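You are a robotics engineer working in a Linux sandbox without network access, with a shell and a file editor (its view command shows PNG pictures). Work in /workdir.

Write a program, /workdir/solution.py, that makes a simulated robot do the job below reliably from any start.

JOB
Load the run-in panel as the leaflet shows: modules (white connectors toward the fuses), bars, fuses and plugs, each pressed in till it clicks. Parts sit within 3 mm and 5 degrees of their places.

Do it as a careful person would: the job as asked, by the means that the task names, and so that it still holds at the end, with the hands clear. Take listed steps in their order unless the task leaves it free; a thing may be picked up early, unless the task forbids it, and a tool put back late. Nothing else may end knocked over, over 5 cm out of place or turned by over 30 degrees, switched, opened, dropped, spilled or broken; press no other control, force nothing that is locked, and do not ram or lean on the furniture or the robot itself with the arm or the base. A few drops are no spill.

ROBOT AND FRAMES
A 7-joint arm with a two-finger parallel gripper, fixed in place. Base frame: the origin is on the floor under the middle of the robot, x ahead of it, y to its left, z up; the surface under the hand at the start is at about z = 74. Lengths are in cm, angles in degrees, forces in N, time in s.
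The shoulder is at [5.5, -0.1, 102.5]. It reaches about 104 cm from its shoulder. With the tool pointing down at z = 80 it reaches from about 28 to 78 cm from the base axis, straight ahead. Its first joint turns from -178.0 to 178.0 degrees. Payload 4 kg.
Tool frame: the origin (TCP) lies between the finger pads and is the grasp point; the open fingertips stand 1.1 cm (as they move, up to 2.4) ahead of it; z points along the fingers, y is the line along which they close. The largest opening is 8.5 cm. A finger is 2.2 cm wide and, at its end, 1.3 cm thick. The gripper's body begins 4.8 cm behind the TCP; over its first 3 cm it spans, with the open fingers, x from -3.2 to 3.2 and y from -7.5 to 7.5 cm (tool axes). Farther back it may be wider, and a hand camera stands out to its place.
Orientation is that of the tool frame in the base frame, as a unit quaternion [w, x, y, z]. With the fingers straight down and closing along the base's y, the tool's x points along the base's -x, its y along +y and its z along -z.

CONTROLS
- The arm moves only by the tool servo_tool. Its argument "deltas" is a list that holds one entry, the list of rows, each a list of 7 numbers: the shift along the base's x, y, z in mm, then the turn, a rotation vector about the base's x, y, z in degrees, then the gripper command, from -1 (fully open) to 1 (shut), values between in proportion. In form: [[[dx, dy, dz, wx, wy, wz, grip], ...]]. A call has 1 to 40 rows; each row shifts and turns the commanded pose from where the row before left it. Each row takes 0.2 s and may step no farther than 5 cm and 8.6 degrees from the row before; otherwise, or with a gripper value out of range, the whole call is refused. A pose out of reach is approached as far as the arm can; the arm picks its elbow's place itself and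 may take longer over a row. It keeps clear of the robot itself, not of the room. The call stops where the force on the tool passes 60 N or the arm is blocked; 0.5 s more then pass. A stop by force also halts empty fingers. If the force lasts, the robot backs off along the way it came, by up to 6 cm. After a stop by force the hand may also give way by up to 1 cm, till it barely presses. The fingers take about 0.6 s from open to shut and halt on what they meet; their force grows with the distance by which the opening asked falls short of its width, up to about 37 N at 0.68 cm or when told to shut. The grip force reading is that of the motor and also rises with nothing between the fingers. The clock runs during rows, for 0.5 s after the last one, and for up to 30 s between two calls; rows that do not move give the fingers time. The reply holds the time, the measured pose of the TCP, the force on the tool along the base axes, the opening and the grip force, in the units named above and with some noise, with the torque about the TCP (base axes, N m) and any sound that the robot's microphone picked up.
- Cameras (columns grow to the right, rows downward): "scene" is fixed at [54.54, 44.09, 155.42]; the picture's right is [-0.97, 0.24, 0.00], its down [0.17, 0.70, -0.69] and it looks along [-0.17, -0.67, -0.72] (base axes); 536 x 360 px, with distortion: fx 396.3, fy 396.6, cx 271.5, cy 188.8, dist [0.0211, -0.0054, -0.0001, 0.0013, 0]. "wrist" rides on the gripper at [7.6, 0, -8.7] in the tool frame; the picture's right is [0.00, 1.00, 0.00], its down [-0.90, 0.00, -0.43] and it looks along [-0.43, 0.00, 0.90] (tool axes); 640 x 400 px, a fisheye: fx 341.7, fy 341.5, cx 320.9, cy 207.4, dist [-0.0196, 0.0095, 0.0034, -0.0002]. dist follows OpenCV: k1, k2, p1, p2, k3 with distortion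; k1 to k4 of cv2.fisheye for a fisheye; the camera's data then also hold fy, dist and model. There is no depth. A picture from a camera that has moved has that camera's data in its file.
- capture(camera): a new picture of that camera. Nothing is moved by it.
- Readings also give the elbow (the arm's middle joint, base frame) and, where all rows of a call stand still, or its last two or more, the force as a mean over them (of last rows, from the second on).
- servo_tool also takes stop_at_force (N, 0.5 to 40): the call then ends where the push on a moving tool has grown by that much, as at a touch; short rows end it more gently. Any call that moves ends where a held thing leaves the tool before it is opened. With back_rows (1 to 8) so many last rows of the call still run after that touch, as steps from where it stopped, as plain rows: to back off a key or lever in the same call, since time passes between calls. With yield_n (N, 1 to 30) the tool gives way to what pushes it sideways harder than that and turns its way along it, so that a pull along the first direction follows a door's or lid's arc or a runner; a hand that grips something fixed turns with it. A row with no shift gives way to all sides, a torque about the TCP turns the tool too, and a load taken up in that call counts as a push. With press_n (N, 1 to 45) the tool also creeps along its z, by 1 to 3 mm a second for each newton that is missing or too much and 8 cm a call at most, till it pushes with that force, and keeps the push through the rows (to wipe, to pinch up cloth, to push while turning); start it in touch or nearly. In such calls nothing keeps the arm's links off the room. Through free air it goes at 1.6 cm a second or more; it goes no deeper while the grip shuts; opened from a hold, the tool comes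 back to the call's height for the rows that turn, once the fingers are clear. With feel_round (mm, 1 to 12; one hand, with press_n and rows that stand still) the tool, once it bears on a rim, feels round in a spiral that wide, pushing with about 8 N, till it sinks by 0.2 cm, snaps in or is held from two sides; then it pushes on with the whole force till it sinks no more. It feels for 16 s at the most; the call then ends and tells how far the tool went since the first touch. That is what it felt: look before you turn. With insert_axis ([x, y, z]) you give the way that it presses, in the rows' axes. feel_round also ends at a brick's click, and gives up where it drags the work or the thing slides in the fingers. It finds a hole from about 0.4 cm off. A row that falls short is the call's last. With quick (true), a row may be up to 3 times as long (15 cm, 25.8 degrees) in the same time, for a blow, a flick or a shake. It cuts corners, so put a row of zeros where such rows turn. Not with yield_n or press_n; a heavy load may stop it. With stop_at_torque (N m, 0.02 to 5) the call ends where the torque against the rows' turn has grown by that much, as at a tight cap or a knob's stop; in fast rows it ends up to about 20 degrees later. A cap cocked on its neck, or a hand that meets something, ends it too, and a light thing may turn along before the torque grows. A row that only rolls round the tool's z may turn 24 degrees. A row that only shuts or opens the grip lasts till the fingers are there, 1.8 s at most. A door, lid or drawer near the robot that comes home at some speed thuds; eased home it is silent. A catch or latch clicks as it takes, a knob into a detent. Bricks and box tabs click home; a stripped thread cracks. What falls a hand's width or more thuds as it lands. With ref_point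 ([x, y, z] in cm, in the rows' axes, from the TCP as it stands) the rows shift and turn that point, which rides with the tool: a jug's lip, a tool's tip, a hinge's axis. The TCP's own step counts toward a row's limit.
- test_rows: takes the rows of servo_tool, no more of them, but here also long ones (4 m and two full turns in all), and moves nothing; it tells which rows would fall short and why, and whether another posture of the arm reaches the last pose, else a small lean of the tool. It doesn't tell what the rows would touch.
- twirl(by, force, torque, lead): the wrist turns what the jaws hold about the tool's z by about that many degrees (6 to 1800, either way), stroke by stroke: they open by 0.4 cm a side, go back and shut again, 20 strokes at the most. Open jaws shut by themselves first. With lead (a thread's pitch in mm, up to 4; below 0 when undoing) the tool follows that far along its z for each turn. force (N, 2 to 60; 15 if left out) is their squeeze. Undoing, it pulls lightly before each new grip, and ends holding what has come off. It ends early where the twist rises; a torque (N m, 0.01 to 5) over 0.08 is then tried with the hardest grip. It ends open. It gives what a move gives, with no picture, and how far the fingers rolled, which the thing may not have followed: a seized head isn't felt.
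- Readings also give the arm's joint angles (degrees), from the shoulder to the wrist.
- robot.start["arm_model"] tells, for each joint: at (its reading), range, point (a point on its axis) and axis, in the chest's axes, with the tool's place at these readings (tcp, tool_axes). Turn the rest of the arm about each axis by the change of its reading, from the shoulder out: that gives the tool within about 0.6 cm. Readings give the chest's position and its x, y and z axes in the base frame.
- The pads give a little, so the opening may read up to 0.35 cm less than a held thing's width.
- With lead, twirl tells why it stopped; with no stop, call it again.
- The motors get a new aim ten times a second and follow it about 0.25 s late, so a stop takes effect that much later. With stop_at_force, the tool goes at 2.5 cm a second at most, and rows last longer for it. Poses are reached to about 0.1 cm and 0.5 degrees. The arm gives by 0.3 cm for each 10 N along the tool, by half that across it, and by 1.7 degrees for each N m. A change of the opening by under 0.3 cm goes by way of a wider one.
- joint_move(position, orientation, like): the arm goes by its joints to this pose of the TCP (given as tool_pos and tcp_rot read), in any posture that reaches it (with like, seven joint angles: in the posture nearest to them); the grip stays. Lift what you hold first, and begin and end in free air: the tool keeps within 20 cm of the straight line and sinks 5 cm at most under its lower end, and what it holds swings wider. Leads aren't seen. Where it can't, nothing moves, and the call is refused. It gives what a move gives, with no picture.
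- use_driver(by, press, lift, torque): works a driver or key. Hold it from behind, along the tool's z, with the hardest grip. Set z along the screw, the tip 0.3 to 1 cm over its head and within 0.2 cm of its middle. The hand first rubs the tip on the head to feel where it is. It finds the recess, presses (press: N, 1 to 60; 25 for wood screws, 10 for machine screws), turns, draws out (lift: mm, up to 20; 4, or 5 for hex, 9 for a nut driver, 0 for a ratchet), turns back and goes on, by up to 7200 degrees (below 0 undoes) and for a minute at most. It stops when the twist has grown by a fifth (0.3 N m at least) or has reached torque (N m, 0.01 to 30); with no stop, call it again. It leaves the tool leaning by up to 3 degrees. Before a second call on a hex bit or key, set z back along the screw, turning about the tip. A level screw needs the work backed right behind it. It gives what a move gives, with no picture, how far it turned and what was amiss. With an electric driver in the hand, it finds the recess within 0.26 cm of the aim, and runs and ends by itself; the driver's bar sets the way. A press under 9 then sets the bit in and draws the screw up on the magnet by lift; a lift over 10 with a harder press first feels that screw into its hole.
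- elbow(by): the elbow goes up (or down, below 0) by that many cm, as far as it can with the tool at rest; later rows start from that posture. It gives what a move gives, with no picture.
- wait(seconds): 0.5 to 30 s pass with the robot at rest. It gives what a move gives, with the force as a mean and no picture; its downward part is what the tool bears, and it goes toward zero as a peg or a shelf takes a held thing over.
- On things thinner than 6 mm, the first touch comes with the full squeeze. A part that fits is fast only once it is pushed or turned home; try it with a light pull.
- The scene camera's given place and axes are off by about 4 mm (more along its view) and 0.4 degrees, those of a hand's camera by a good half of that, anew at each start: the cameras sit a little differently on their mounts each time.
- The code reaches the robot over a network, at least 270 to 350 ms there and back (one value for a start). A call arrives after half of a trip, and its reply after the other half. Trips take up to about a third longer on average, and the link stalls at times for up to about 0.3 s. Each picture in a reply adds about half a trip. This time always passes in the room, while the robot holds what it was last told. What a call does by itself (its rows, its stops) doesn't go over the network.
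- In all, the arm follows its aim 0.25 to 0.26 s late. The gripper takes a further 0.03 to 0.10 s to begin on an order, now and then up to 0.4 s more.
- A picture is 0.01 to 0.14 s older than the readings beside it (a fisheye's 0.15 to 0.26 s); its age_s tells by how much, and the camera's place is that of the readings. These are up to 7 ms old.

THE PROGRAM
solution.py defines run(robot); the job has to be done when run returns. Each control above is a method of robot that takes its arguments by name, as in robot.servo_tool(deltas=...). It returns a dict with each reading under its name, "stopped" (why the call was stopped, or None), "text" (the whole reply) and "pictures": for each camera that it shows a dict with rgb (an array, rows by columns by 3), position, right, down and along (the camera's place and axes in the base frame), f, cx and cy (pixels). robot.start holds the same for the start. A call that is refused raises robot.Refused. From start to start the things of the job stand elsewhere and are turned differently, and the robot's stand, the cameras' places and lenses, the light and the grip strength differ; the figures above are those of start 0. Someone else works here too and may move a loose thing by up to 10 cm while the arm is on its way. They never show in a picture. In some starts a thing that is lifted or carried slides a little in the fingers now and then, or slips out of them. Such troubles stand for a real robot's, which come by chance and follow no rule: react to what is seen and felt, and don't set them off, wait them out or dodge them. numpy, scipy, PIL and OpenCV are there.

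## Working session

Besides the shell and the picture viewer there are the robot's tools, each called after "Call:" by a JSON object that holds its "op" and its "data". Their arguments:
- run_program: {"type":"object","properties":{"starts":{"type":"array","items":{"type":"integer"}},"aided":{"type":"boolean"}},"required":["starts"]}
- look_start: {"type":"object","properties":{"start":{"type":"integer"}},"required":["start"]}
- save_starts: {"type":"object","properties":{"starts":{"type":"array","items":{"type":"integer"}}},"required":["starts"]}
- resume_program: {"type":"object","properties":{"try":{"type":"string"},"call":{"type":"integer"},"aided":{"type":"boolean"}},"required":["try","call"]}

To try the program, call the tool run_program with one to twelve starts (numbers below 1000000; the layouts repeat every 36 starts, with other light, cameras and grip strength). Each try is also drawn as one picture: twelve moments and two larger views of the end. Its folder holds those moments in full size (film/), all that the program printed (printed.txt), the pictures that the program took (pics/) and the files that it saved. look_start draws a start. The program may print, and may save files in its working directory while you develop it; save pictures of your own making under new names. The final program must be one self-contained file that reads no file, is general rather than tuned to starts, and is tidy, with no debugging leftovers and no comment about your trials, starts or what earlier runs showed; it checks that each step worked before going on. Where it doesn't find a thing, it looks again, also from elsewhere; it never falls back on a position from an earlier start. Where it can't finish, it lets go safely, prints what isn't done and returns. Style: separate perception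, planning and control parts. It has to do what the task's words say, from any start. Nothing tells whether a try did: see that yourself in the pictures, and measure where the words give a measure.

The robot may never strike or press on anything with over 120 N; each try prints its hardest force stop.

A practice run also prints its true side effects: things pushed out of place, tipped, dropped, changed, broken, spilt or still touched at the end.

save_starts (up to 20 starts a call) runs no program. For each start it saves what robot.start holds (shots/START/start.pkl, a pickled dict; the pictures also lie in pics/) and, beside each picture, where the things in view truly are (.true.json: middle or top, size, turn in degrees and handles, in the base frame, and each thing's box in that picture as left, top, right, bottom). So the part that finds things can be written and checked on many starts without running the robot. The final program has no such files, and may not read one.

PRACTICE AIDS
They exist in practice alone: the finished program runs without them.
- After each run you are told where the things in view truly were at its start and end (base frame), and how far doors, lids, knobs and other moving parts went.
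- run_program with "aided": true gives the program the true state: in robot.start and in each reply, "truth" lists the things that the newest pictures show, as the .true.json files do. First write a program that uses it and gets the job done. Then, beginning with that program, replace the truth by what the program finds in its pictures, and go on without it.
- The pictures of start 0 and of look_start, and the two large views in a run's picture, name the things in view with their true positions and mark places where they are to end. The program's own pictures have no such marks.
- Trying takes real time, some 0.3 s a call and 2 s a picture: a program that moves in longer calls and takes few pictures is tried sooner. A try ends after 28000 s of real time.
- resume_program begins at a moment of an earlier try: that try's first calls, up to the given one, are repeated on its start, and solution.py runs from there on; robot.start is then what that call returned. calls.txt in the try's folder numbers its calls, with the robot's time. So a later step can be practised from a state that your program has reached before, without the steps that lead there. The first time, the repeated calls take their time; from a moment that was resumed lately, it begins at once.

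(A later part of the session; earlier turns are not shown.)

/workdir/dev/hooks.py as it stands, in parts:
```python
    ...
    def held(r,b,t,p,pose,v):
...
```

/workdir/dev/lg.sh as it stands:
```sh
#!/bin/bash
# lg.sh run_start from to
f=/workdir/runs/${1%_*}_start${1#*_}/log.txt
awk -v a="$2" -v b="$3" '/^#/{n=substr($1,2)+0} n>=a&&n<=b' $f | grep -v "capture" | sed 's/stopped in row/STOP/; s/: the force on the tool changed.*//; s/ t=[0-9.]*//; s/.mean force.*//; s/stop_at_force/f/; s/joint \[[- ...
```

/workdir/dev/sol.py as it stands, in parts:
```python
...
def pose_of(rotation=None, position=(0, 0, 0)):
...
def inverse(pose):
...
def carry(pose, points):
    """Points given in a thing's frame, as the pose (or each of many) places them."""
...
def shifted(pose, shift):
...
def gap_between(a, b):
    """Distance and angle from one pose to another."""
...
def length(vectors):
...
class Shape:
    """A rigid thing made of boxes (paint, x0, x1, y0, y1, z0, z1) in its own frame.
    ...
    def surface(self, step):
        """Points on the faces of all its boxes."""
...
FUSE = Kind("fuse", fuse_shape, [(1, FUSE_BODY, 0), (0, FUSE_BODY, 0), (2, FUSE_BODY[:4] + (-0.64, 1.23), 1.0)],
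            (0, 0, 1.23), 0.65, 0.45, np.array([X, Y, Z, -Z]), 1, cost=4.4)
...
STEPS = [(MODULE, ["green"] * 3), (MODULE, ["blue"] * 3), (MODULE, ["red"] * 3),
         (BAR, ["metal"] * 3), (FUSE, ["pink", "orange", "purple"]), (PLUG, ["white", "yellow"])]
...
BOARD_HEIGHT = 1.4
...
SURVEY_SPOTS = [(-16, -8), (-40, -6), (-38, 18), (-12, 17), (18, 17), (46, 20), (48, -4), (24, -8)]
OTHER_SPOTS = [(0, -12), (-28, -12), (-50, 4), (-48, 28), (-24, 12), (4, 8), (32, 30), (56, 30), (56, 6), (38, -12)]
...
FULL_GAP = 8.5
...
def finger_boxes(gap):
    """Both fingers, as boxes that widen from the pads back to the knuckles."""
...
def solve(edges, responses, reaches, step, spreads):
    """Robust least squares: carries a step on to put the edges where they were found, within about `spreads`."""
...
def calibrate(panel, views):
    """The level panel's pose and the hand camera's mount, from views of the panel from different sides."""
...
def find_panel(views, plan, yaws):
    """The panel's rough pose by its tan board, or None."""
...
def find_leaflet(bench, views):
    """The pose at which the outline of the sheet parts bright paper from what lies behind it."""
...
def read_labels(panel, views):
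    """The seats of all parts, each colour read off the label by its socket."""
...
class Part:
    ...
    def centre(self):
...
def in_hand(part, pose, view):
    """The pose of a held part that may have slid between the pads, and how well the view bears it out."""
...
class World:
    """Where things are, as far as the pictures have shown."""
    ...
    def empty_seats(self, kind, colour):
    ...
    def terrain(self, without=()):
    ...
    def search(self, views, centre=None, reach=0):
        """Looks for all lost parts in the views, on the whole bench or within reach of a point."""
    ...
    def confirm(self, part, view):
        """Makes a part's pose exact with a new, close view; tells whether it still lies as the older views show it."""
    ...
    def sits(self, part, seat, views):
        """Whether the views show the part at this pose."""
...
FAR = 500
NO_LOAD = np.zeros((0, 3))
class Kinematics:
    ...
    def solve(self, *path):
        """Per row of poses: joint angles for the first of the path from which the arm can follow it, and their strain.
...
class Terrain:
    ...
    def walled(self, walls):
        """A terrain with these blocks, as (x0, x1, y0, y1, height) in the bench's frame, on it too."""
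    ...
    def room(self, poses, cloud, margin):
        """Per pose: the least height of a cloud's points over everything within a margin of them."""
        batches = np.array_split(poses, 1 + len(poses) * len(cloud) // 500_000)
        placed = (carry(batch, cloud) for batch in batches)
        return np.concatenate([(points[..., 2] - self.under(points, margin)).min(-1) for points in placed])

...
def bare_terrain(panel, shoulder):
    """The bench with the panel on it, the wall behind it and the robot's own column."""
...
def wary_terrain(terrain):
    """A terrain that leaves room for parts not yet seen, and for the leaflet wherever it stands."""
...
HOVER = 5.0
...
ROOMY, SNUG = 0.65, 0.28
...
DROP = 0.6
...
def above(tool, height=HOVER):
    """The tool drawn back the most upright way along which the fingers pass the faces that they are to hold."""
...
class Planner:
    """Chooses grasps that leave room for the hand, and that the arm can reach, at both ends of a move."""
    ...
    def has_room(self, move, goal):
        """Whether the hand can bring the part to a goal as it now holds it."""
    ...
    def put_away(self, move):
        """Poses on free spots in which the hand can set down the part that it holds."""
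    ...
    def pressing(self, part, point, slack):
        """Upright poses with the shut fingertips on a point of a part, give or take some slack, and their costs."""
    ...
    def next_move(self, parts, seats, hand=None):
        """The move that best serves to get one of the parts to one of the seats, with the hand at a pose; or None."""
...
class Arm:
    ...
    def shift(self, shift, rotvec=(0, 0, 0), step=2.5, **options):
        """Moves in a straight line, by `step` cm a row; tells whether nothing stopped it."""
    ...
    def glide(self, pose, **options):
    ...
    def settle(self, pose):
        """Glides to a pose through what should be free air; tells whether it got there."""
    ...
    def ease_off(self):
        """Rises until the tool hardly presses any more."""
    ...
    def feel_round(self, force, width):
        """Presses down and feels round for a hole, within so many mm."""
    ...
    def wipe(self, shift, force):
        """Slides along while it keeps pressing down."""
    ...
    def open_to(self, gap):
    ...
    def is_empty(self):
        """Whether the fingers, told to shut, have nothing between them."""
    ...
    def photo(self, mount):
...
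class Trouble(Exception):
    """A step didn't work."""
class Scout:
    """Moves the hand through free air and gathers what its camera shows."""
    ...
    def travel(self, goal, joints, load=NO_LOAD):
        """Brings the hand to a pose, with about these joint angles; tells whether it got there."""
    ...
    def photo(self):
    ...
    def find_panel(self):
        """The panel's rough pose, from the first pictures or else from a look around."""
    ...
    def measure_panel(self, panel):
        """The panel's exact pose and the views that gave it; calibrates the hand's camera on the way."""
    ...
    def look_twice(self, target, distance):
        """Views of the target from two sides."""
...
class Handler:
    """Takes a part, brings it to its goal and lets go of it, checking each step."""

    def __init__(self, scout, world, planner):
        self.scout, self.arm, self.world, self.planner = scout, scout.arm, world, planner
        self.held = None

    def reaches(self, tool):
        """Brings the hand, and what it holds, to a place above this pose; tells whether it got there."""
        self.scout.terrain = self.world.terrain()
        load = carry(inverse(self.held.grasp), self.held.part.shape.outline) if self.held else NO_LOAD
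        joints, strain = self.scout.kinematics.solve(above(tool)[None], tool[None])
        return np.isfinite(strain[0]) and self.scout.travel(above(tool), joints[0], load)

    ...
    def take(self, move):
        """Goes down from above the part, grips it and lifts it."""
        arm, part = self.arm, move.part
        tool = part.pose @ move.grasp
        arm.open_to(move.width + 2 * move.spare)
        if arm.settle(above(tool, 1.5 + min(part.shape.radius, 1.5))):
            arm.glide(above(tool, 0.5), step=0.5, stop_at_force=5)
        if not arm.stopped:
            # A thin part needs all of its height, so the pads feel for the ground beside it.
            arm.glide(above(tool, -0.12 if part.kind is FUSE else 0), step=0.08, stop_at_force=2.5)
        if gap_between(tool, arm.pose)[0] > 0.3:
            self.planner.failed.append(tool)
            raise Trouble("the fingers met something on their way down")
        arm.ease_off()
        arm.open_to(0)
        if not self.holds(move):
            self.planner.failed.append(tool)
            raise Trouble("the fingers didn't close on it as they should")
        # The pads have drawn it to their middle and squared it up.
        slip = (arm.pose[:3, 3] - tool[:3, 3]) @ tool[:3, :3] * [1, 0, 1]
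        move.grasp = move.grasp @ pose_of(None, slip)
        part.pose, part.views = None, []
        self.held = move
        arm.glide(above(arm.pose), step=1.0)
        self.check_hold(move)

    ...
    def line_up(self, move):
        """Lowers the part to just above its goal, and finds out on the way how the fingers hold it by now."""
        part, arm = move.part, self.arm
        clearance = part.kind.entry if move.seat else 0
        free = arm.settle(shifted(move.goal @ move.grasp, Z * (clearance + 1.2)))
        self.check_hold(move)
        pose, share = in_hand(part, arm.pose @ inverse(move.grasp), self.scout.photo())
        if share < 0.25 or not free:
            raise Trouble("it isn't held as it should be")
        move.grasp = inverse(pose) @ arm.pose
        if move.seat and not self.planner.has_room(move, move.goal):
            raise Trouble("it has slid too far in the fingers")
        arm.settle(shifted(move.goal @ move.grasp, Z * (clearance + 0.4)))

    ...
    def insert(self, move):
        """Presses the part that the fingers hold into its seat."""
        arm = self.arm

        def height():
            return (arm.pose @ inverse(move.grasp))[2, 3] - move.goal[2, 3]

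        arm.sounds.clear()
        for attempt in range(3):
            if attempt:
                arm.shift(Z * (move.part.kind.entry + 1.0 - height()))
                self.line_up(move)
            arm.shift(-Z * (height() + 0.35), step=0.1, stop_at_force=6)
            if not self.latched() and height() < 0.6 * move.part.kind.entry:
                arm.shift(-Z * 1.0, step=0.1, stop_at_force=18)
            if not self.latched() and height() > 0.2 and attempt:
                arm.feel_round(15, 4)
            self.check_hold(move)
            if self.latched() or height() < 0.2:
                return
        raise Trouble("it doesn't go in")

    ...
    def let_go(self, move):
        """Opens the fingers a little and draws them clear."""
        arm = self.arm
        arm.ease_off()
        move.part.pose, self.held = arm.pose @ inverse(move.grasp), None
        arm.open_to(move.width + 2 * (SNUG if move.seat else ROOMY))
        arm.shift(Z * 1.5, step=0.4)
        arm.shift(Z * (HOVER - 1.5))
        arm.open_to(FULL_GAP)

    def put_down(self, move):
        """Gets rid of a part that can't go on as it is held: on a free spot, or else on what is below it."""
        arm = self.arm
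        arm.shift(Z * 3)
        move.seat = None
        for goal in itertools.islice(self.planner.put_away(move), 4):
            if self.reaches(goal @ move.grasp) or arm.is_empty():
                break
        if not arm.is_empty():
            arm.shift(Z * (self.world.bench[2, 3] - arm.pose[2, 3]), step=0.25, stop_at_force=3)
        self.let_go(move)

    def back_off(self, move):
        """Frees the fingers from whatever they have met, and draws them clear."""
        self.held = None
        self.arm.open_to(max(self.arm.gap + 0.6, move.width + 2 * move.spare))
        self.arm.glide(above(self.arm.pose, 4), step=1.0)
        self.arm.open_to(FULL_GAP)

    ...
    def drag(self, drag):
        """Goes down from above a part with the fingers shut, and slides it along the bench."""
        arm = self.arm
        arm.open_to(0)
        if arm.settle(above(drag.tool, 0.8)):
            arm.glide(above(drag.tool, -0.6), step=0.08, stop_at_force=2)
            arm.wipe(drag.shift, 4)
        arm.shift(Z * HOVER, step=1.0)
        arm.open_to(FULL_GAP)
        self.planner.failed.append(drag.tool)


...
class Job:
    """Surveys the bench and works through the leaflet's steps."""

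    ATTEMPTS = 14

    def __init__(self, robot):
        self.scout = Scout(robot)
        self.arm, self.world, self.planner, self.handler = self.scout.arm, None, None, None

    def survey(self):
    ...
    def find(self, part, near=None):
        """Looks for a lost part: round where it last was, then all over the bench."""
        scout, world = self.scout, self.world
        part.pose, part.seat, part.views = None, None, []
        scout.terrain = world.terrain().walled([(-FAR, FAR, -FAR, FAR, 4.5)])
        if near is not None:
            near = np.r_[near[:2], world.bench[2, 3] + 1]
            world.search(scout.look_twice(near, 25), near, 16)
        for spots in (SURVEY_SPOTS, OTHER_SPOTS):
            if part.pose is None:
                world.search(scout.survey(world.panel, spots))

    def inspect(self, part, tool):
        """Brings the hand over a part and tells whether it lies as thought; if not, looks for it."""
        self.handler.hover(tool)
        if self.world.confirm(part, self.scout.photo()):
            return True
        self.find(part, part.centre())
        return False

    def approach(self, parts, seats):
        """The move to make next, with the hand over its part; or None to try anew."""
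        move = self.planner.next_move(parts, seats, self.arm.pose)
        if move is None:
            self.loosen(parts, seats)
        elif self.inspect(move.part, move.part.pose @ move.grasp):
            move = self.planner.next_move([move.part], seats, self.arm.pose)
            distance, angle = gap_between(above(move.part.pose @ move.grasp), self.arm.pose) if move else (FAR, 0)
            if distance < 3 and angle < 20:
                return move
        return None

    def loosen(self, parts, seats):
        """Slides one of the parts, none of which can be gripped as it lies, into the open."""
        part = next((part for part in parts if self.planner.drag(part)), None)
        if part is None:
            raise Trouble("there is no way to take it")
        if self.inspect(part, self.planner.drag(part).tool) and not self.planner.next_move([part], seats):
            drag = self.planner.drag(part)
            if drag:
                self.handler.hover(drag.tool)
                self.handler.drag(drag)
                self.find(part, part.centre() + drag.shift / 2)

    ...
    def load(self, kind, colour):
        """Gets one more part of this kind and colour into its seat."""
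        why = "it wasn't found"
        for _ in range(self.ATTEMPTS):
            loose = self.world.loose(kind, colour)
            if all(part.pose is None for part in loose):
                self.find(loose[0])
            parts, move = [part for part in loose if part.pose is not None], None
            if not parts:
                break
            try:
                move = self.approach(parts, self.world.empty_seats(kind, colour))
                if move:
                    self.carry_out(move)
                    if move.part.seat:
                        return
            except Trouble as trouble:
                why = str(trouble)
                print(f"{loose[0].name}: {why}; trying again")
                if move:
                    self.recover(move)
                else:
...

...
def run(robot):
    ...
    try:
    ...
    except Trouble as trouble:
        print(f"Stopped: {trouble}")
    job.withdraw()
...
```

```bash
cd /workdir && grep -n "PLAN.*fuse\|PLAN.*plug" runs/012_start17/log.txt | head -8 | cut -c1-140; n=$(awk '/^#/{n=substr($1,2)+0} /PLAN pink fuse/{print n; exit}' runs/012_start4/log.txt); dev/lg.sh 012_4 $n $((n+62)) 170; OMP_NUM_THREADS=1 python3 dev/t23.py 012 fuse 2>&1 | tail -40 | cut -c1-200
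```

```text
357:  PLAN none pink fuse 1.4s
361:  PLAN none pink fuse 1.9s
374:  PLAN pink fuse at [23.   1.7 -1. ] -> seat [14.1 -6.6  0.8] cost 4.2 w 1.9 spare 0.65 lean [49, 45] 0.2s
378:  PLAN pink fuse at [23.   1.8 -1. ] -> seat [14.1 -6.6  0.8] cost 3.6 w 1.9 spare 0.65 lean [48, 45] 0.2s
405:  PLAN orange fuse at [42.3 -7.  -0.7] -> seat [14.1  0.   0.8] cost 1.9 w 1.9 spare 0.65 lean [11, 60] 0.2s
409:  PLAN orange fuse at [42.3 -7.  -0.7] -> seat [14.1  0.   0.8] cost 3.0 w 1.9 spare 0.65 lean [53, 38] 0.3s
410:  PLAN orange fuse at [42.3 -7.  -0.7] -> seat [14.1  0.   0.8] cost 3.0 w 1.9 spare 0.65 lean [53, 38] 0.3s
415:  PLAN orange fuse at [42.3 -7.1 -0.7] -> seat [14.1  0.   0.8] cost 2.6 w 1.9 spare 0.65 lean [52, 38] 0.3s
  SITS bar True [ 0.01 -0.13 -0.  ] [-0.4 -0.  -0.3] share 0.66
  PLAN pink fuse at [35.6 13.2 -0.9] -> ASIDE [ 31.7 -16.4  -1.1] cost 4.6 w 1.9 spare 0.65 lean [5, 23] 4.2s
#324 joint  p=[38.74, -30.35, 87.94] F=[0.3, -0.1, 1.2] gap=8.53 [-43, 50, 1, 67, -1, 92, -1] 
#325 joint  p=[27.07, -69.48, 81.86] F=[0.2, 0.7, -0.8] gap=8.53 [-74, 70, 1, 28, -4, 79, 30] 
  CONFIRM pink fuse True [-0.11 -0.05 -0.03] [-0.  -1.1  2.2] share 0.64 up [-0.96  0.05 -0.29] 0.7s
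  PLAN pink fuse at [35.7 13.2 -0.7] -> ASIDE [ 31.7 -16.4  -1.1] cost 4.7 w 1.9 spare 0.65 lean [6, 23] 3.4s
#327 servo [0.0, 0.0, 0.0]  p=[27.1, -69.48, 81.91] F=[0.4, 0.1, -0.2] gap=3.13  [
#328 servo [-2.0, -1.4, -20.2] {'f': 6} p=[26.87, -69.65, 79.94] F=[0.1, 0.4, -0.5] gap=3.13  
#329 servo [0.8, 0.8, -23.5] {'f': 5} p=[27.02, -69.5, 77.52] F=[-0.3, 0.3, -0.7] gap=3.13  
#330 servo [0.2, 0.2, -6.2] {'f': 2.5} p=[27.02, -69.44, 76.89] F=[0.2, -0.3, -0.1] gap=3.13  
#331 servo [0.0, 0.0, 0.0]  p=[26.93, -69.45, 76.89] F=[-0.2, 0.3, -0.6] gap=1.89  [
#332 servo [-2.4, -1.1, 49.3]  p=[26.72, -69.64, 81.99] F=[0.3, -0.9, -0.5] gap=1.89  
#333 joint  p=[7.68, -45.22, 81.64] F=[0.4, 0.8, -0.2] gap=1.89 [-74, 35, 0, 112, 42, 34, -112] 
#334 servo [0.0, 0.0, -38.0] {'f': 6} p=[7.8, -45.14, 77.9] F=[0.3, 0.6, -0.1] gap=1.89  
#335 servo [-1.0, -0.8, -0.4] {'f': 6} p=[7.71, -45.24, 77.9] F=[-0.2, -0.1, 1.0] gap=1.89  
  INHAND pink fuse share 0.43 d [0.12 0.02 0.01] rot [-0.  -1.1 -0. ]
#337 servo [1.4, 0.6, -8.3] {'f': 6} p=[7.74, -45.17, 77.12] F=[0.2, 0.0, -1.1] gap=1.89  
#338 servo [1.0, 0.1, -0.9] {'f': 6} p=[7.75, -45.19, 77.02] F=[0.7, -0.2, -0.1] gap=1.89  
#339 servo [0.0, 0.0, -7.0] {'f': 2.5} p=[7.84, -45.2, 76.75] F=[0.5, 0.3, 1.0] gap=1.89  ['STOP 5
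#340 servo [0.0, 0.0, 0.0]  p=[7.84, -45.2, 76.75] F=[0.0, -0.1, -0.4] gap=3.19  [
#341 servo [0.0, 0.0, 15.0]  p=[7.88, -45.26, 78.17] F=[0.7, 0.3, 0.4] gap=3.19  
#342 servo [0.0, 0.0, 35.0]  p=[8.03, -45.23, 81.78] F=[-0.7, 0.4, 0.8] gap=3.19  
#343 servo [0.0, 0.0, 0.0]  p=[8.03, -45.24, 81.73] F=[0.5, 0.8, 0.0] gap=8.5  [
  PLAN pink fuse at [ 32.  -16.5  -1. ] -> seat [14.1 -6.6  0.8] cost 3.0 w 1.9 spare 0.65 lean [53, 37] 0.2s
#344 joint  p=[6.12, -46.21, 86.37] F=[0.2, 0.4, 0.4] gap=8.5 [-111, 60, -2, 65, -30, 98, 147] 
#345 joint  p=[6.11, -46.14, 81.4] F=[0.3, 0.5, 0.1] gap=8.5 [-111, 65, -2, 65, -30, 94, 150] 
  CONFIRM pink fuse True [0.12 0.06 0.08] [-1.6 -0.   0.1] share 0.68 up [-1. -0.  0.] 0.4s
  PLAN pink fuse at [ 32.1 -16.4  -1.2] -> seat [14.1 -6.6  0.8] cost 2.7 w 1.9 spare 0.65 lean [52, 37] 0.2s
#347 servo [0.0, 0.0, 0.0]  p=[6.1, -46.18, 81.41] F=[-0.1, 0.1, 0.8] gap=3.17  [
#348 servo [2.0, -0.2, -21.2] {'f': 6} p=[6.28, -46.19, 79.25] F=[0.3, -0.3, 1.1] gap=3.17  
#349 servo [-0.0, 0.0, -23.5] {'f': 5} p=[6.23, -46.22, 76.89] F=[-0.8, 0.5, -0.7] gap=3.17  
#350 servo [-0.0, 0.0, -6.2] {'f': 2.5} p=[6.24, -46.18, 76.3] F=[-0.5, -0.4, 0.9] gap=3.17  
#351 servo [0.0, 0.0, 0.0]  p=[6.21, -46.15, 76.34] F=[0.0, 1.3, 1.6] gap=1.91  [
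#352 servo [-0.9, 0.6, 50.2]  p=[6.21, -46.1, 81.37] F=[-0.3, 0.1, 0.0] gap=1.91  
#353 joint  p=[26.11, -40.92, 83.33] F=[0.9, -0.3, -0.6] gap=1.91 [-82, 50, 1, 85, -31, 74, -35] 
#354 servo [-0.0, 0.0, -31.5] {'f': 6} p=[26.14, -40.88, 80.18] F=[0.1, -0.4, -0.5] gap=1.91  
  INHAND pink fuse share 0.42 d [ 0.14 -0.    0.  ] rot [ 0.  -0.5 -0. ]
#356 servo [0.9, 0.9, -6.9] {'f': 6} p=[26.24, -40.79, 79.43] F=[-0.6, 0.0, 0.8] gap=1.91  
#357 servo [0.0, 0.0, -13.0] {'f': 6} p=[26.17, -40.84, 79.14] F=[0.5, 0.0, 0.4] gap=1.91  ['STOP 10
#358 servo [0.0, 0.0, 9.9]  p=[26.11, -40.79, 80.11] F=[0.7, -0.2, -1.0] gap=1.91  
#359 servo [0.0, 0.0, 2.0] {'f': 6} p=[26.12, -40.82, 80.3] F=[-0.4, -0.7, 0.2] gap=1.91  
  INHAND pink fuse share 0.35 d [0.04 0.03 0.  ] rot [ 0.  -0.6 -0. ]
#361 servo [0.5, 0.2, -7.5] {'f': 6} p=[26.23, -40.71, 79.51] F=[0.3, 0.1, 0.0] gap=1.91  
#362 servo [0.0, 0.0, -13.4] {'f': 6} p=[26.24, -40.79, 79.18] F=[-0.1, -0.2, 0.2] gap=1.91  ['STOP 8
#363 servo [0.0, 0.0, 0.0] {'press_n': 15, 'feel_round': 4, 'insert_axis': [0, 0, -1]} p=[26.22, -40.89, 78.42] F=[-0.4, 0.5, 0.4] gap=1.86  [
  INSERTED pink fuse [ 0.01 -0.03 -0.02] [ 0.1 -2.5  0.5] ['snap']
#364 servo [0.0, 0.0, 0.0]  p=[26.22, -40.89, 78.42] F=[0.4, -0.1, 0.1] gap=2.41  [
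#365 servo [0.0, 0.0, 15.0]  p=[26.28, -40.88, 79.92] F=[-0.1, 0.3, 0.0] gap=2.41  
#366 servo [0.0, 0.0, 35.0]  p=[26.25, -40.97, 83.44] F=[0.2, -0.3, 1.2] gap=2.41  
#367 servo [0.0, 0.0, 0.0]  p=[26.25, -40.96, 83.43] F=[-0.9, -0.6, 0.5] gap=8.51  [
  SITS pink fuse True [ 0.09 -0.01 -0.  ] [-0.  -0.2  0.4] share 0.41
  PLAN orange fuse at [ 40.3 -15.   -1.1] -> seat [14.1 -0.   0.8] cost 3.6 w 1.9 spare 0.65 lean [45, 45] 0.2s
#369 joint  p=[26.27, -41.0, 93.49] F=[0.0, -0.4, 0.4] gap=8.51 [-82, 42, 3, 79, -31, 87, -41] 
#370 joint  p=[3.67, -50.2, 91.55] F=[0.4, 0.3, -0.3] gap=8.51 [-79, 22, 4, 132, -46, -22, 25] 
#371 joint  p=[3.68, -50.2, 81.59] F=[-0.2, -0.2, 0.3] gap=8.51 [-80, 40, 2, 135, -27, -40, 2] 
  CONFIRM orange fuse True [-0.   -0.05  0.07] [ 0.8  0.  -0. ] share 0.62 up [1. 0. 0.] 1.0s
  PLAN orange fuse at [ 40.3 -15.1  -1.2] -> seat [14.1 -0.   0.8] cost 3.5 w 1.9 spare 0.65 lean [45, 45] 0.2s
#373 servo [0.0, 0.0, 0.0]  p=[3.68, -50.17, 81.58] F=[0.5, 0.0, 0.0] gap=3.18  [
#374 servo [-0.5, 0.9, -21.5] {'f': 6} p=[3.59, -50.12, 79.47] F=[0.5, 0.1, 0.4] gap=3.18  
#375 servo [0.0, -0.0, -23.5] {'f': 5} p=[3.65, -50.11, 77.16] F=[-0.6, 0.7, 0.5] gap=3.18  
#376 servo [0.0, -0.0, -6.2] {'f': 2.5} p=[3.62, -50.08, 76.42] F=[-0.6, -0.8, 0.7] gap=3.18  
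#377 servo [0.0, 0.0, 0.0]  p=[3.67, -50.07, 76.47] F=[1.1, 0.7, 1.4] gap=1.9  [
#378 servo [0.6, 0.3, 50.2]  p=[3.69, -50.03, 81.45] F=[-0.4, -0.1, -0.7] gap=1.9  
#379 joint  p=[3.65, -50.07, 91.45] F=[-0.5, 0.2, -0.4] gap=1.9 [-83, 22, -1, 132, -47, -23, 28] 
#380 joint_move REFUSED it found no way there; nothing moved
#381 joint  p=[19.56, -54.58, 86.81] F=[0.0, -0.2, -0.2] gap=1.9 [-82, 32, 0, 109, -46, 16, 5] 
#382 joint  p=[29.77, -51.89, 88.2] F=[-0.2, 0.7, 0.7] gap=1.9 [-82, 42, 1, 86, -40, 56, -21] 
#383 joint  p=[30.66, -45.71, 93.37] F=[0.2, -0.5, -0.2] gap=1.9 [-81, 52, 1, 62, -35, 96, -47] 
#384 joint  p=[30.71, -45.68, 83.39] F=[-0.2, -0.4, 0.0] gap=1.9 [-82, 60, 0, 66, -35, 86, -41] 
#385 servo [-0.0, 0.0, -31.5] {'f': 6} p=[30.66, -45.66, 80.26] F=[0.3, 0.1, -0.3] gap=1.9  
start17 293 bench 73.98 low -0.06 top 0.62 stop 0 F 0.6>2.1 gap 1.89  3.6 w 1.9 spare 0.65 lean [48, 45] |  share 0.47 d [0.0.02 0.] rot [-0.-0.90. ]
start17 320 bench 73.98 low 0.37 top 1.01 stop 1 F 0.7>0.2 gap 1.87  2.6 w 1.9 spare 0.65 lean [52, 38] |  share 0.39 d [-0.010.020.] rot [-0.-0.7 -0. ]
start17 346 bench 73.98 low -0.01 top 0.48 stop 0 F 0.2>0.0 gap 1.86  3.5 w 1.9 spare 0.65 lean [52, 38] |  share 0.35 d [ 0.19 -0.080.01] rot [ 0.-0.6 -0. ]
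start25 320 bench 74.04 low 0.15 top 0.53 stop 0 F -0.6>-0.2 gap 1.96  3.7 w 1.9 spare 0.65 lean [0, 0] |  pink fuse: it slipped out of the fingers; trying 
start25 336 bench 74.04 low 0.11 top 0.53 stop 0 F 0.2>-0.2 gap 1.91  3.7 w 1.9 spare 0.65 lean [0, 0] |  share 0.60 d [-0.150.02 -0.] rot [ 0.0.3 -0. ]
start25 355 bench 74.04 low 0.03 top 0.54 stop 0 F -0.3>-1.2 gap 1.92  3.1 w 1.9 spare 0.65 lean [52, 38] |  share 0.17 d [0.12 0.03 0.01] rot [-0.0.10. ]
start25 386 bench 74.04 low -0.01 top 0.54 stop 0 F -0.4>0.4 gap 1.86  3.1 w 1.9 spare 0.65 lean [52, 38] |  share 0.46 d [ 0.13 -0.020.01] rot [ 0.-0.5 -0. ]
start25 418 bench 74.04 low 0.29 top 0.54 stop 0 F -0.7>-0.6 gap 1.92  3.7 w 1.9 spare 0.65 lean [0, 0] |  share 0.51 d [-0.130.060.] rot [-0. -1.0.]
start25 437 bench 74.04 low -0.01 top 0.54 stop 0 F 0.0>1.1 gap 1.88  3.1 w 1.9 spare 0.65 lean [53, 38] |  share 0.25 d [ 0.12 -0.0.01] rot [-0.-0.50. ]
start25 463 bench 74.04 low 0.08 top 0.53 stop 1 F 0.3>0.3 gap 0.0  3.1 w 1.9 spare 0.65 lean [53, 38] |  orange fuse: the fingers didn't close on it as th
start25 477 bench 74.04 low 0.15 top 0.54 stop 0 F 0.1>-0.8 gap 1.91  3.7 w 1.9 spare 0.65 lean [0, 0] |  share 0.37 d [-0.04 -0.04 -0.] rot [-0.0.3 -0. ]
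start25 495 bench 74.04 low -0.02 top 0.54 stop 0 F 0.1>1.1 gap 1.92  3.1 w 1.9 spare 0.65 lean [53, 38] |  share 0.38 d [-0.020.030.] rot [-0.-0.60. ]
start25 518 bench 74.04 low -0.00 top 0.53 stop 0 F -0.4>-0.5 gap 0.01  3.4 w 1.9 spare 0.65 lean [53, 38] |  purple fuse: the fingers didn't close on it as th
start25 534 bench 74.04 low 0.21 top 0.54 stop 0 F -0.3>-0.5 gap 1.88  3.6 w 1.9 spare 0.65 lean [0, 0] |  share 0.44 d [-0.090.02 -0.] rot [0.0.8 0. ]
start25 552 bench 74.04 low -0.02 top 0.54 stop 0 F 0.4>0.3 gap 1.92  3.0 w 1.9 spare 0.65 lean [52, 38] |  share 0.39 d [ 0.17 -0.010.01] rot [ 0.-0.4 -0. ]
start26 347 bench 73.96 low -0.03 top 0.45 stop 0 F 0.1>1.4 gap 1.92  3.5 w 1.9 spare 0.65 lean [52, 38] |  share 0.45 d [ 0.16 -0.060.01] rot [ 0.-1.2 -0. ]
start26 374 bench 73.96 low 0.10 top 0.45 stop 0 F -0.1>-0.3 gap 1.93  3.7 w 1.9 spare 0.65 lean [0, 0] |  share 0.61 d [ 0.12 -0.020.02] rot [0.1.1 0. ]
start26 393 bench 73.96 low -0.04 top 0.46 stop 0 F -0.1>1.1 gap 1.91  3.0 w 1.9 spare 0.65 lean [52, 38] |  share 0.50 d [ 0.12 -0.020.01] rot [-0.-0.40. ]
start26 419 bench 73.96 low 0.08 top 0.46 stop 0 F 0.8>-0.2 gap 1.92  5.0 w 1.9 spare 0.65 lean [8, 8] |  share 0.55 d [-0.08 -0.0.] rot [-0.0.60. ]
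start26 438 bench 73.96 low -0.02 top 0.46 stop 0 F 0.0>0.4 gap 1.93  3.0 w 1.9 spare 0.65 lean [53, 38] |  share 0.57 d [-0.03 -0.01 -0.] rot [-0.-0.30. ]
start4 330 bench 74.00 low 0.33 top 1.03 stop 0 F -0.1>-0.6 gap 1.89  4.7 w 1.9 spare 0.65 lean [6, 23] |  share 0.43 d [0.12 0.02 0.01] rot [-0.-1.1 -0. ]
start4 350 bench 74.00 low -0.03 top 0.50 stop 0 F 0.9>1.6 gap 1.91  2.7 w 1.9 spare 0.65 lean [52, 37] |  share 0.42 d [ 0.14 -0.0.] rot [ 0.-0.5 -0. ]
start4 376 bench 74.00 low -0.05 top 0.49 stop 0 F 0.7>1.4 gap 1.9  3.5 w 1.9 spare 0.65 lean [45, 45] |  share 0.34 d [ 0.02 -0.030.] rot [ 0.-0.2 -0. ]
start4 407 bench 74.00 low 0.09 top 0.50 stop 0 F 0.5>-0.6 gap 0.03  3.3 w 1.9 spare 0.65 lean [0, 0] |  purple fuse: the fingers didn't close on it as th
start4 424 bench 74.00 low 0.00 top 0.50 stop 0 F -0.1>0.7 gap 1.92  3.9 w 1.9 spare 0.65 lean [7, 8] |  share 0.43 d [-0.090.04 -0.] rot [-0.1.30. ]
start4 444 bench 74.00 low -0.02 top 0.50 stop 0 F 0.1>1.1 gap 1.91  2.7 w 1.9 spare 0.65 lean [52, 37] |  share 0.50 d [0.14 0.03 0.01] rot [-0.-0.40. ]
start6 353 bench 74.02 low 0.11 top 0.52 stop 0 F -0.1>0.4 gap 1.92  3.6 w 1.9 spare 0.65 lean [0, 0] |  share 0.65 d [-0.120.09 -0.] rot [-0.-0.7 -0. ]
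start6 371 bench 74.02 low 0.07 top 0.52 stop 0 F -0.7>0.9 gap 1.89  3.0 w 1.9 spare 0.65 lean [52, 38] |  share 0.51 d [0.05 0.02 0.] rot [ 0.-0.6 -0. ]
start6 398 bench 74.02 low 0.06 top 0.52 stop 0 F 0.0>-0.2 gap 0.03  3.7 w 1.9 spare 0.65 lean [52, 38] |  orange fuse: the fingers didn't close on it as th
start6 415 bench 74.02 low 0.19 top 0.52 stop 0 F -0.5>-0.3 gap 1.89  3.7 w 1.9 spare 0.65 lean [0, 0] |  share 0.36 d [-0.11 -0.02 -0.01] rot [ 0.0.2 -0. 
start6 432 bench 74.02 low -0.02 top 0.52 stop 0 F -0.5>0.6 gap 1.9  3.0 w 1.9 spare 0.65 lean [53, 38] |  share 0.42 d [-0.060.01 -0.] rot [-0.-0.1 -0. ]
start6 457 bench 74.02 low 0.09 top 0.52 stop 0 F -0.6>0.3 gap 1.93  4.0 w 1.9 spare 0.28 lean [0, 0] |  share 0.43 d [-0.04 -0.040.] rot [ 0.2. -0.]
start6 475 bench 74.02 low -0.03 top 0.52 stop 0 F 0.3>0.0 gap 1.87  3.0 w 1.9 spare 0.65 lean [52, 38] |  share 0.54 d [0.10.03 0.01] rot [-0.-0.2 -0. ]
start7 633 bench 74.01 low 0.04 top 0.51 stop 0 F 0.0>-1.0 gap 1.92  2.7 w 1.9 spare 0.65 lean [53, 37] |  share 0.42 d [-0.04 -0.03 -0.] rot [ 0.-0.2 -0. ]
start7 658 bench 74.01 low -0.03 top 0.50 stop 0 F 0.5>2.1 gap 1.9  2.7 w 1.9 spare 0.65 lean [52, 37] |  share 0.45 d [ 0.09 -0.030.] rot [ 0.-0.3 -0. ]
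start7 690 bench 74.01 low 0.51 top 1.51 stop 0 F -0.4>-1.1 gap 1.88  5.0 w 1.9 spare 0.28 lean [18, 23] |  share 0.57 d [0.02 0.01 0.01] rot [-0.-1.10. ]
start7 709 bench 74.01 low -0.02 top 0.51 stop 0 F 1.7>2.2 gap 1.91  2.7 w 1.9 spare 0.65 lean [52, 37] |  share 0.39 d [-0.05 -0.01 -0.01] rot [ 0.-0.2 -0.
start7 739 bench 74.01 low 0.07 top 0.51 stop 0 F -0.3>-0.4 gap 1.88  3.4 w 1.9 spare 0.65 lean [0, 0] |  share 0.49 d [-0.030.0.] rot [-0.-1.80. ]
```

```bash
cd /workdir && grep -c "snap" runs/012_start*/log.txt; grep -n "pop" runs/012_start*/log.txt | cut -c1-220; grep -h "PRINT" runs/012_start*/log.txt | sed 's/^ *PRINT [a-z]* *//' | sort | uniq -c | sort -rn; grep -h "INSERTED bar" runs/012_start*/log.txt | head -30 | cut -c1-100
```

```text
runs/012_start1/log.txt:22
runs/012_start17/log.txt:34
runs/012_start25/log.txt:34
runs/012_start26/log.txt:36
runs/012_start27/log.txt:22
runs/012_start4/log.txt:34
runs/012_start6/log.txt:34
runs/012_start7/log.txt:27
runs/012_start26/log.txt:338:#269 servo [-1.7, 0.2, 49.9]  t=586.4 p=[37.4, -22.29, 83.52] F=[-0.7, 0.6, 0.8] gap=3.19  ['heard: pop']
     11 module: the fingers met something on their way down; trying again
     11 fuse: the fingers met something on their way down; trying again
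      9 module: it isn't held as it should be; trying again
      6 module: the fingers didn't close on it as they should; trying again
      5 The panel is loaded.
      5 : the hand couldn't get there; trying again
      4 fuse: the fingers didn't close on it as they should; trying again
      3 plug: it isn't held as it should be; trying again
      3 fuse: it isn't held as it should be; trying again
      2 : it slipped out of the fingers; trying again
      1 module: it doesn't sit in its place; trying again
      1 module: it didn't click; trying again
      1 fuse: it slipped out of the fingers; trying again
      1 Stopped: purple fuse: the fingers met something on their way down
      1 Stopped: bar: there is no way to take it
      1 Not done: purple fuse, white plug, yellow plug
      1 Not done: bar, pink fuse, orange fuse, purple fuse, white plug, yellow plug
      1 : there is no way to take it; trying again
      1 : the fingers met something on their way down; trying again
      1 : the fingers didn't close on it as they should; trying again
  INSERTED bar [0.17 0.04 0.  ] [-0.2 -0.   0.2] ['snap']
  INSERTED bar [0.06 0.05 0.32] [-0.1 -0.4 -0.2] ['snap']
  INSERTED bar [0.1  0.02 0.06] [-0.   0.  -0.2] ['snap']
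  INSERTED bar [ 0.07 -0.04  0.1 ] [-0.3  0.2  0.2] ['snap']
  INSERTED bar [-0.15  0.04  0.18] [ 0.2 -0.1  0.2] ['snap']
  INSERTED bar [-0.09  0.05  0.05] [-0.2 -0.2  0.1] ['snap']
  INSERTED bar [0.05 0.   0.  ] [-0.2  0.  -0.1] ['snap']
  INSERTED bar [-0.04  0.05  0.09] [ 0.1 -0.  -0.1] ['snap']
  INSERTED bar [ 0.07  0.04 -0.  ] [-0.1  0.2 -0.2] ['snap']
  INSERTED bar [0.03 0.05 0.01] [-0.1  0.3  0.1] ['snap']
  INSERTED bar [-0.    0.06  0.03] [0.1 0.1 0.2] ['snap']
  INSERTED bar [0.11 0.05 0.19] [ 0.2  0.  -0. ] ['snap']
  INSERTED bar [-0.26 -0.02  0.03] [-0.1 -0.2 -0.4] ['snap']
  INSERTED bar [-0.04  0.01  0.28] [ 0.  -0.1 -0.1] ['snap']
  INSERTED bar [0.02 0.   0.08] [ 0.3 -0.2 -0. ] ['snap']
  INSERTED bar [ 0.01 -0.06  0.12] [-0.1  0.  -0.2] ['snap']
  INSERTED bar [-0.06  0.03  0.01] [-0.1  0.3 -0. ] ['snap']
  INSERTED bar [ 0.01 -0.06  0.01] [-0.2 -0.1  0.1] ['snap']
  INSERTED bar [0.18 0.02 0.03] [-0.   0.1 -0.2] ['snap']
  INSERTED bar [-0.03  0.01  0.02] [-0.1  0.5 -0.1] ['snap']
  INSERTED bar [-0.01  0.01 -0.  ] [-0.1  0.3  0. ] ['snap']
  INSERTED bar [-0.04  0.04  0.04] [-0.2  0.3 -0.1] ['snap']
```

```bash
cd /workdir && cat > src/90_job.py <<'EOF'
# =============================================================================
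# Control: handling one part
# =============================================================================

class Handler:
    """Takes a part, brings it to its goal and lets go of it, checking each step."""

    def __init__(self, scout, world, planner):
        self.scout, self.arm, self.world, self.planner = scout, scout.arm, world, planner
        self.held = None

    def reaches(self, tool):
        """Brings the hand, and what it holds, to a place above this pose; tells whether it got there."""
        self.scout.terrain = self.world.terrain()
        load = carry(inverse(self.held.grasp), self.held.part.shape.outline) if self.held else NO_LOAD
        joints, strain = self.scout.kinematics.solve(above(tool)[None], tool[None])
        return np.isfinite(strain[0]) and self.scout.travel(above(tool), joints[0], load)

    def hover(self, tool):
        arrived = self.reaches(tool)
        if self.held:
            self.check_hold(self.held)
        if not arrived:
            self.planner.failed.append(tool)
            raise Trouble("the hand couldn't get there")

    def take(self, move):
        """Goes down from above the part, grips it and lifts it."""
        arm, part = self.arm, move.part
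        tool = part.pose @ move.grasp
        # A thin part needs all of its height, so the pads feel for the ground where they come close to it.
        pads = Shape(finger_boxes(move.width)[:2], 9).surface(0.3)
        deeper = 0.2 if part.kind is FUSE and self.world.terrain([part]).room(tool[None], pads, 0)[0] < 0.15 else 0
        arm.open_to(move.width + 2 * move.spare)
        if arm.settle(above(tool, 1.5 + min(part.shape.radius, 1.5))):
            arm.glide(above(tool, 0.5), step=0.5, stop_at_force=5)
        if not arm.stopped:
            arm.glide(above(tool, -deeper), step=0.08, stop_at_force=2.5)
        if arm.stopped and gap_between(tool, arm.pose)[0] > 0.3:
            self.planner.failed.append(tool)
            raise Trouble("the fingers met something on their way down")
        arm.ease_off()
        arm.open_to(move.width - 0.2)
        arm.open_to(0)
        if not self.holds(move):
            self.planner.failed.append(tool)
            raise Trouble("the fingers didn't close on it as they should")
        # The pads have drawn it to their middle and squared it up.
        slip = (arm.pose[:3, 3] - tool[:3, 3]) @ tool[:3, :3] * [1, 0, 1]
        move.grasp = move.grasp @ pose_of(None, slip)
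        part.pose, part.views = None, []
        self.held = move
        arm.glide(above(arm.pose), step=1.0)
        self.check_hold(move)

    def holds(self, move):
        return -0.5 < self.arm.gap - move.width < 0.2

    def check_hold(self, move):
        if not self.holds(move):
            raise Trouble("it slipped out of the fingers")

    def line_up(self, move):
        """Lowers the part to just above its goal, and finds out on the way how the fingers hold it by now."""
        part, arm = move.part, self.arm
        clearance = part.kind.entry if move.seat else 0
        free = arm.settle(shifted(move.goal @ move.grasp, Z * (clearance + 1.2)))
        self.check_hold(move)
        view = self.scout.photo()
        pose, share = in_hand(part, view.tool @ inverse(move.grasp), view)
        if share < 0.18 or not free:
            raise Trouble("it isn't held as it should be")
        move.grasp = inverse(pose) @ view.tool
        if move.seat and not self.planner.has_room(move, move.goal):
            raise Trouble("it has slid too far in the fingers")
        arm.settle(shifted(move.goal @ move.grasp, Z * (clearance + 0.4)))

    def insert(self, move):
        """Presses the part that the fingers hold into its seat."""
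        arm = self.arm

        def height():
            return (arm.pose @ inverse(move.grasp))[2, 3] - move.goal[2, 3]

        arm.clicked = False
        for attempt in range(3):
            if attempt:
                arm.shift(Z * (move.part.kind.entry + 1.0 - height()))
                self.line_up(move)
            arm.shift(-Z * (height() + 0.35), step=0.1, stop_at_force=6)
            if not arm.clicked and height() < 0.3:
                arm.shift(-Z * 1.0, step=0.1, stop_at_force=18)
            if not arm.clicked and height() > 0.1:
                arm.feel_round(15, 4)
            self.check_hold(move)
            if arm.clicked or height() < 0.15:
                return
        raise Trouble("it doesn't go in")

    def set_down(self, move):
        self.arm.glide(shifted(move.goal @ move.grasp, -Z * (DROP + 0.3)), step=0.1, stop_at_force=2.5)

    def let_go(self, move):
        """Opens the fingers a little and draws them clear."""
        arm = self.arm
        arm.ease_off()
        move.part.pose, self.held = arm.pose @ inverse(move.grasp), None
        arm.open_to(move.width + 2 * (SNUG if move.seat else ROOMY))
        arm.shift(Z * 1.5, step=0.4)
        arm.shift(Z * (HOVER - 1.5))
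        arm.open_to(FULL_GAP)

    def put_down(self, move):
        """Gets rid of a part that can't go on as it is held: on a free spot, or else on what is below it."""
        arm = self.arm
        arm.shift(Z * 3)
        move.seat = None
        for goal in itertools.islice(self.planner.put_away(move), 4):
            if self.reaches(goal @ move.grasp) or arm.is_empty():
                break
        if not arm.is_empty():
            arm.shift(Z * (self.world.bench[2, 3] - arm.pose[2, 3]), step=0.25, stop_at_force=3)
        self.let_go(move)

    def back_off(self, move):
        """Frees the fingers from whatever they have met, and draws them clear."""
        self.held = None
        self.arm.open_to(max(self.arm.gap + 0.6, move.width + 2 * move.spare))
        self.arm.glide(above(self.arm.pose, 4), step=1.0)
        self.arm.open_to(FULL_GAP)

    def free_hand(self, move):
        """Ends a move that has gone wrong, with the hand empty and clear."""
        if self.held and not self.arm.is_empty():
            self.put_down(move)
        else:
            self.back_off(move)

    def press(self, part):
        """Presses on a part in its seat with the shut fingertips, where they have room."""
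        arm = self.arm
        tools, costs = self.planner.pressing(part, carry(part.pose, part.kind.press), 0.5)
        tool = tools[costs.argmin()]
        if np.isfinite(costs.min()) and self.reaches(tool):
            arm.open_to(0)
            if arm.settle(above(tool, part.kind.entry + 0.5)):
                arm.glide(above(tool, -1.0), step=0.12, stop_at_force=20)
            arm.glide(above(tool))
            arm.open_to(FULL_GAP)

    def drag(self, drag):
        """Goes down from above a part with the fingers shut, and slides it along the bench."""
        arm = self.arm
        arm.open_to(0)
        if arm.settle(above(drag.tool, 0.8)):
            arm.glide(above(drag.tool, -0.6), step=0.08, stop_at_force=2)
            arm.wipe(drag.shift, 4)
        arm.shift(Z * HOVER, step=1.0)
        arm.open_to(FULL_GAP)
        self.planner.failed.append(drag.tool)


# =============================================================================
# Control: the job
# =============================================================================

class Job:
    """Surveys the bench and works through the leaflet's steps."""

    ATTEMPTS = 16

    def __init__(self, robot):
        self.scout = Scout(robot)
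        self.arm, self.world, self.planner, self.handler = self.scout.arm, None, None, None

    def survey(self):
        scout = self.scout
        panel = scout.find_panel()
        scout.terrain = wary_terrain(bare_terrain(panel, scout.kinematics.shoulder))
        panel, close = scout.measure_panel(panel)
        views = close + scout.survey(panel, SURVEY_SPOTS)
        panel, scout.mount = calibrate(panel, views)
        bench = shifted(panel, -Z * BOARD_HEIGHT)
        self.world = World(panel, read_labels(panel, close), find_leaflet(bench, views + scout.first[1:]),
                           scout.kinematics.shoulder)
        self.world.take_stock(views)
        self.planner = Planner(self.world, scout.kinematics)
        self.handler = Handler(scout, self.world, self.planner)

    def go_warily(self):
        """Keeps the hand high enough for parts whose places aren't known."""
        self.scout.terrain = self.world.terrain().walled([(-FAR, FAR, -FAR, FAR, 4.5)])

    def find(self, part, near=None):
        """Looks for a lost part: round where it last was, then all over the bench."""
        scout, world = self.scout, self.world
        part.forget()
        self.go_warily()
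        if near is not None:
            near = np.r_[near[:2], world.bench[2, 3] + 1]
            world.search(scout.look_twice(near, 25), near, 16)
        views = []
        for spots in (SURVEY_SPOTS, OTHER_SPOTS):
            if part.pose is None:
                views += scout.survey(world.panel, spots)
                world.take_stock(views)

    def inspect(self, part, tool):
        """Brings the hand over a part and tells whether it lies as thought; if not, looks for it."""
        self.handler.hover(tool)
        if self.world.confirm(part, self.scout.photo()):
            return True
        self.find(part, part.centre())
        return False

    def approach(self, parts, seats):
        """The move to make next, with the hand over its part; or None to try anew."""
        move = self.planner.next_move(parts, seats, self.arm.pose)
        if move is None:
            self.loosen(parts, seats)
        elif self.inspect(move.part, move.part.pose @ move.grasp):
            move = self.planner.next_move([move.part], seats, self.arm.pose)
            distance, angle = gap_between(above(move.part.pose @ move.grasp), self.arm.pose) if move else (FAR, 0)
            if distance < 3 and angle < 20:
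                return move
        return None

    def loosen(self, parts, seats):
        """Slides one of the parts, none of which can be gripped as it lies, into the open."""
        part = next((part for part in parts if self.planner.drag(part)), None)
        if part is None:
            raise Trouble("there is no way to take it")
        if self.inspect(part, self.planner.drag(part).tool) and not self.planner.next_move([part], seats):
            drag = self.planner.drag(part)
            if drag:
                self.handler.hover(drag.tool)
                self.handler.drag(drag)
                self.find(part, part.centre() + drag.shift / 2)

    def carry_out(self, move):
        handler = self.handler
        handler.take(move)
        handler.hover(move.goal @ move.grasp)
        handler.line_up(move)
        if move.seat:
            handler.insert(move)
        else:
            handler.set_down(move)
        handler.let_go(move)
        if move.seat:
            move.part.pose = move.goal
            self.secure(move.part)
            move.part.seat = move.seat

    def sees_seated(self, part):
        """Whether the part is seen in its seat, from where the hand is or else from two sides."""
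        if self.world.sits(part, [self.scout.photo()]):
            return True
        self.go_warily()
        return self.world.sits(part, self.scout.look_twice(part.centre(), 20))

    def secure(self, part):
        """Makes sure by eye and ear that a part is home, and that none near it was heard to come loose."""
        arm = self.arm
        others = sorted((other for other in self.world.parts if other.seat), key=lambda other: length(other.centre() - part.centre()))
        if not self.sees_seated(part):
            raise Trouble("it doesn't sit in its place")
        before = arm.latches
        if arm.latches <= len(others):
            self.handler.press(part)
        if arm.latches == len(others) and not arm.clicked and arm.latches == before and not arm.popped:
            raise Trouble("it didn't click")
        for other in others[:4]:
            if arm.latches <= len(others):
                self.handler.press(other)
        arm.latches, arm.popped = len(others) + 1, False

    def load(self, kind, colour):
        """Gets one more part of this kind and colour into its seat."""
        why, failures = "it wasn't found", 0
        for _ in range(self.ATTEMPTS):
            loose = self.world.loose(kind, colour)
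            if all(part.pose is None for part in loose):
                self.find(loose[0])
            parts, move = [part for part in loose if part.pose is not None], None
            if not parts:
                break
            try:
                move = self.approach(parts, self.world.empty_seats(kind, colour))
                if move:
                    self.carry_out(move)
                    if move.part.seat:
                        return
            except Trouble as trouble:
                why, failures = str(trouble), failures + 1
                print(f"{loose[0].name}: {why}; trying again")
                if move:
                    self.handler.free_hand(move)
                part, place = (move.part, carry(self.arm.pose, Z * 2)) if move else (parts[0], parts[0].centre())
                # What fails again and again may do so because something else has been moved.
                self.find(part, place if failures % 3 else None)
        raise Trouble(f"{loose[0].name}: {why}")

    def withdraw(self):
        """Lets go of what the hand may still hold, and raises it clear."""
        if self.handler and self.handler.held:
            self.handler.free_hand(self.handler.held)
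        self.arm.shift(Z * 8)


def run(robot):
    job = Job(robot)
    try:
        job.survey()
        for kind, colours in STEPS:
            for colour in colours:
                job.load(kind, colour)
    except Exception as trouble:
        print(f"Stopped: {trouble}")
    job.withdraw()
    missing = [part.name for part in job.world.parts if not part.seat] if job.world else ["everything"]
    print("Not done: " + ", ".join(missing) if missing else "The panel is loaded.")
EOF
```

```text
(no output)
```

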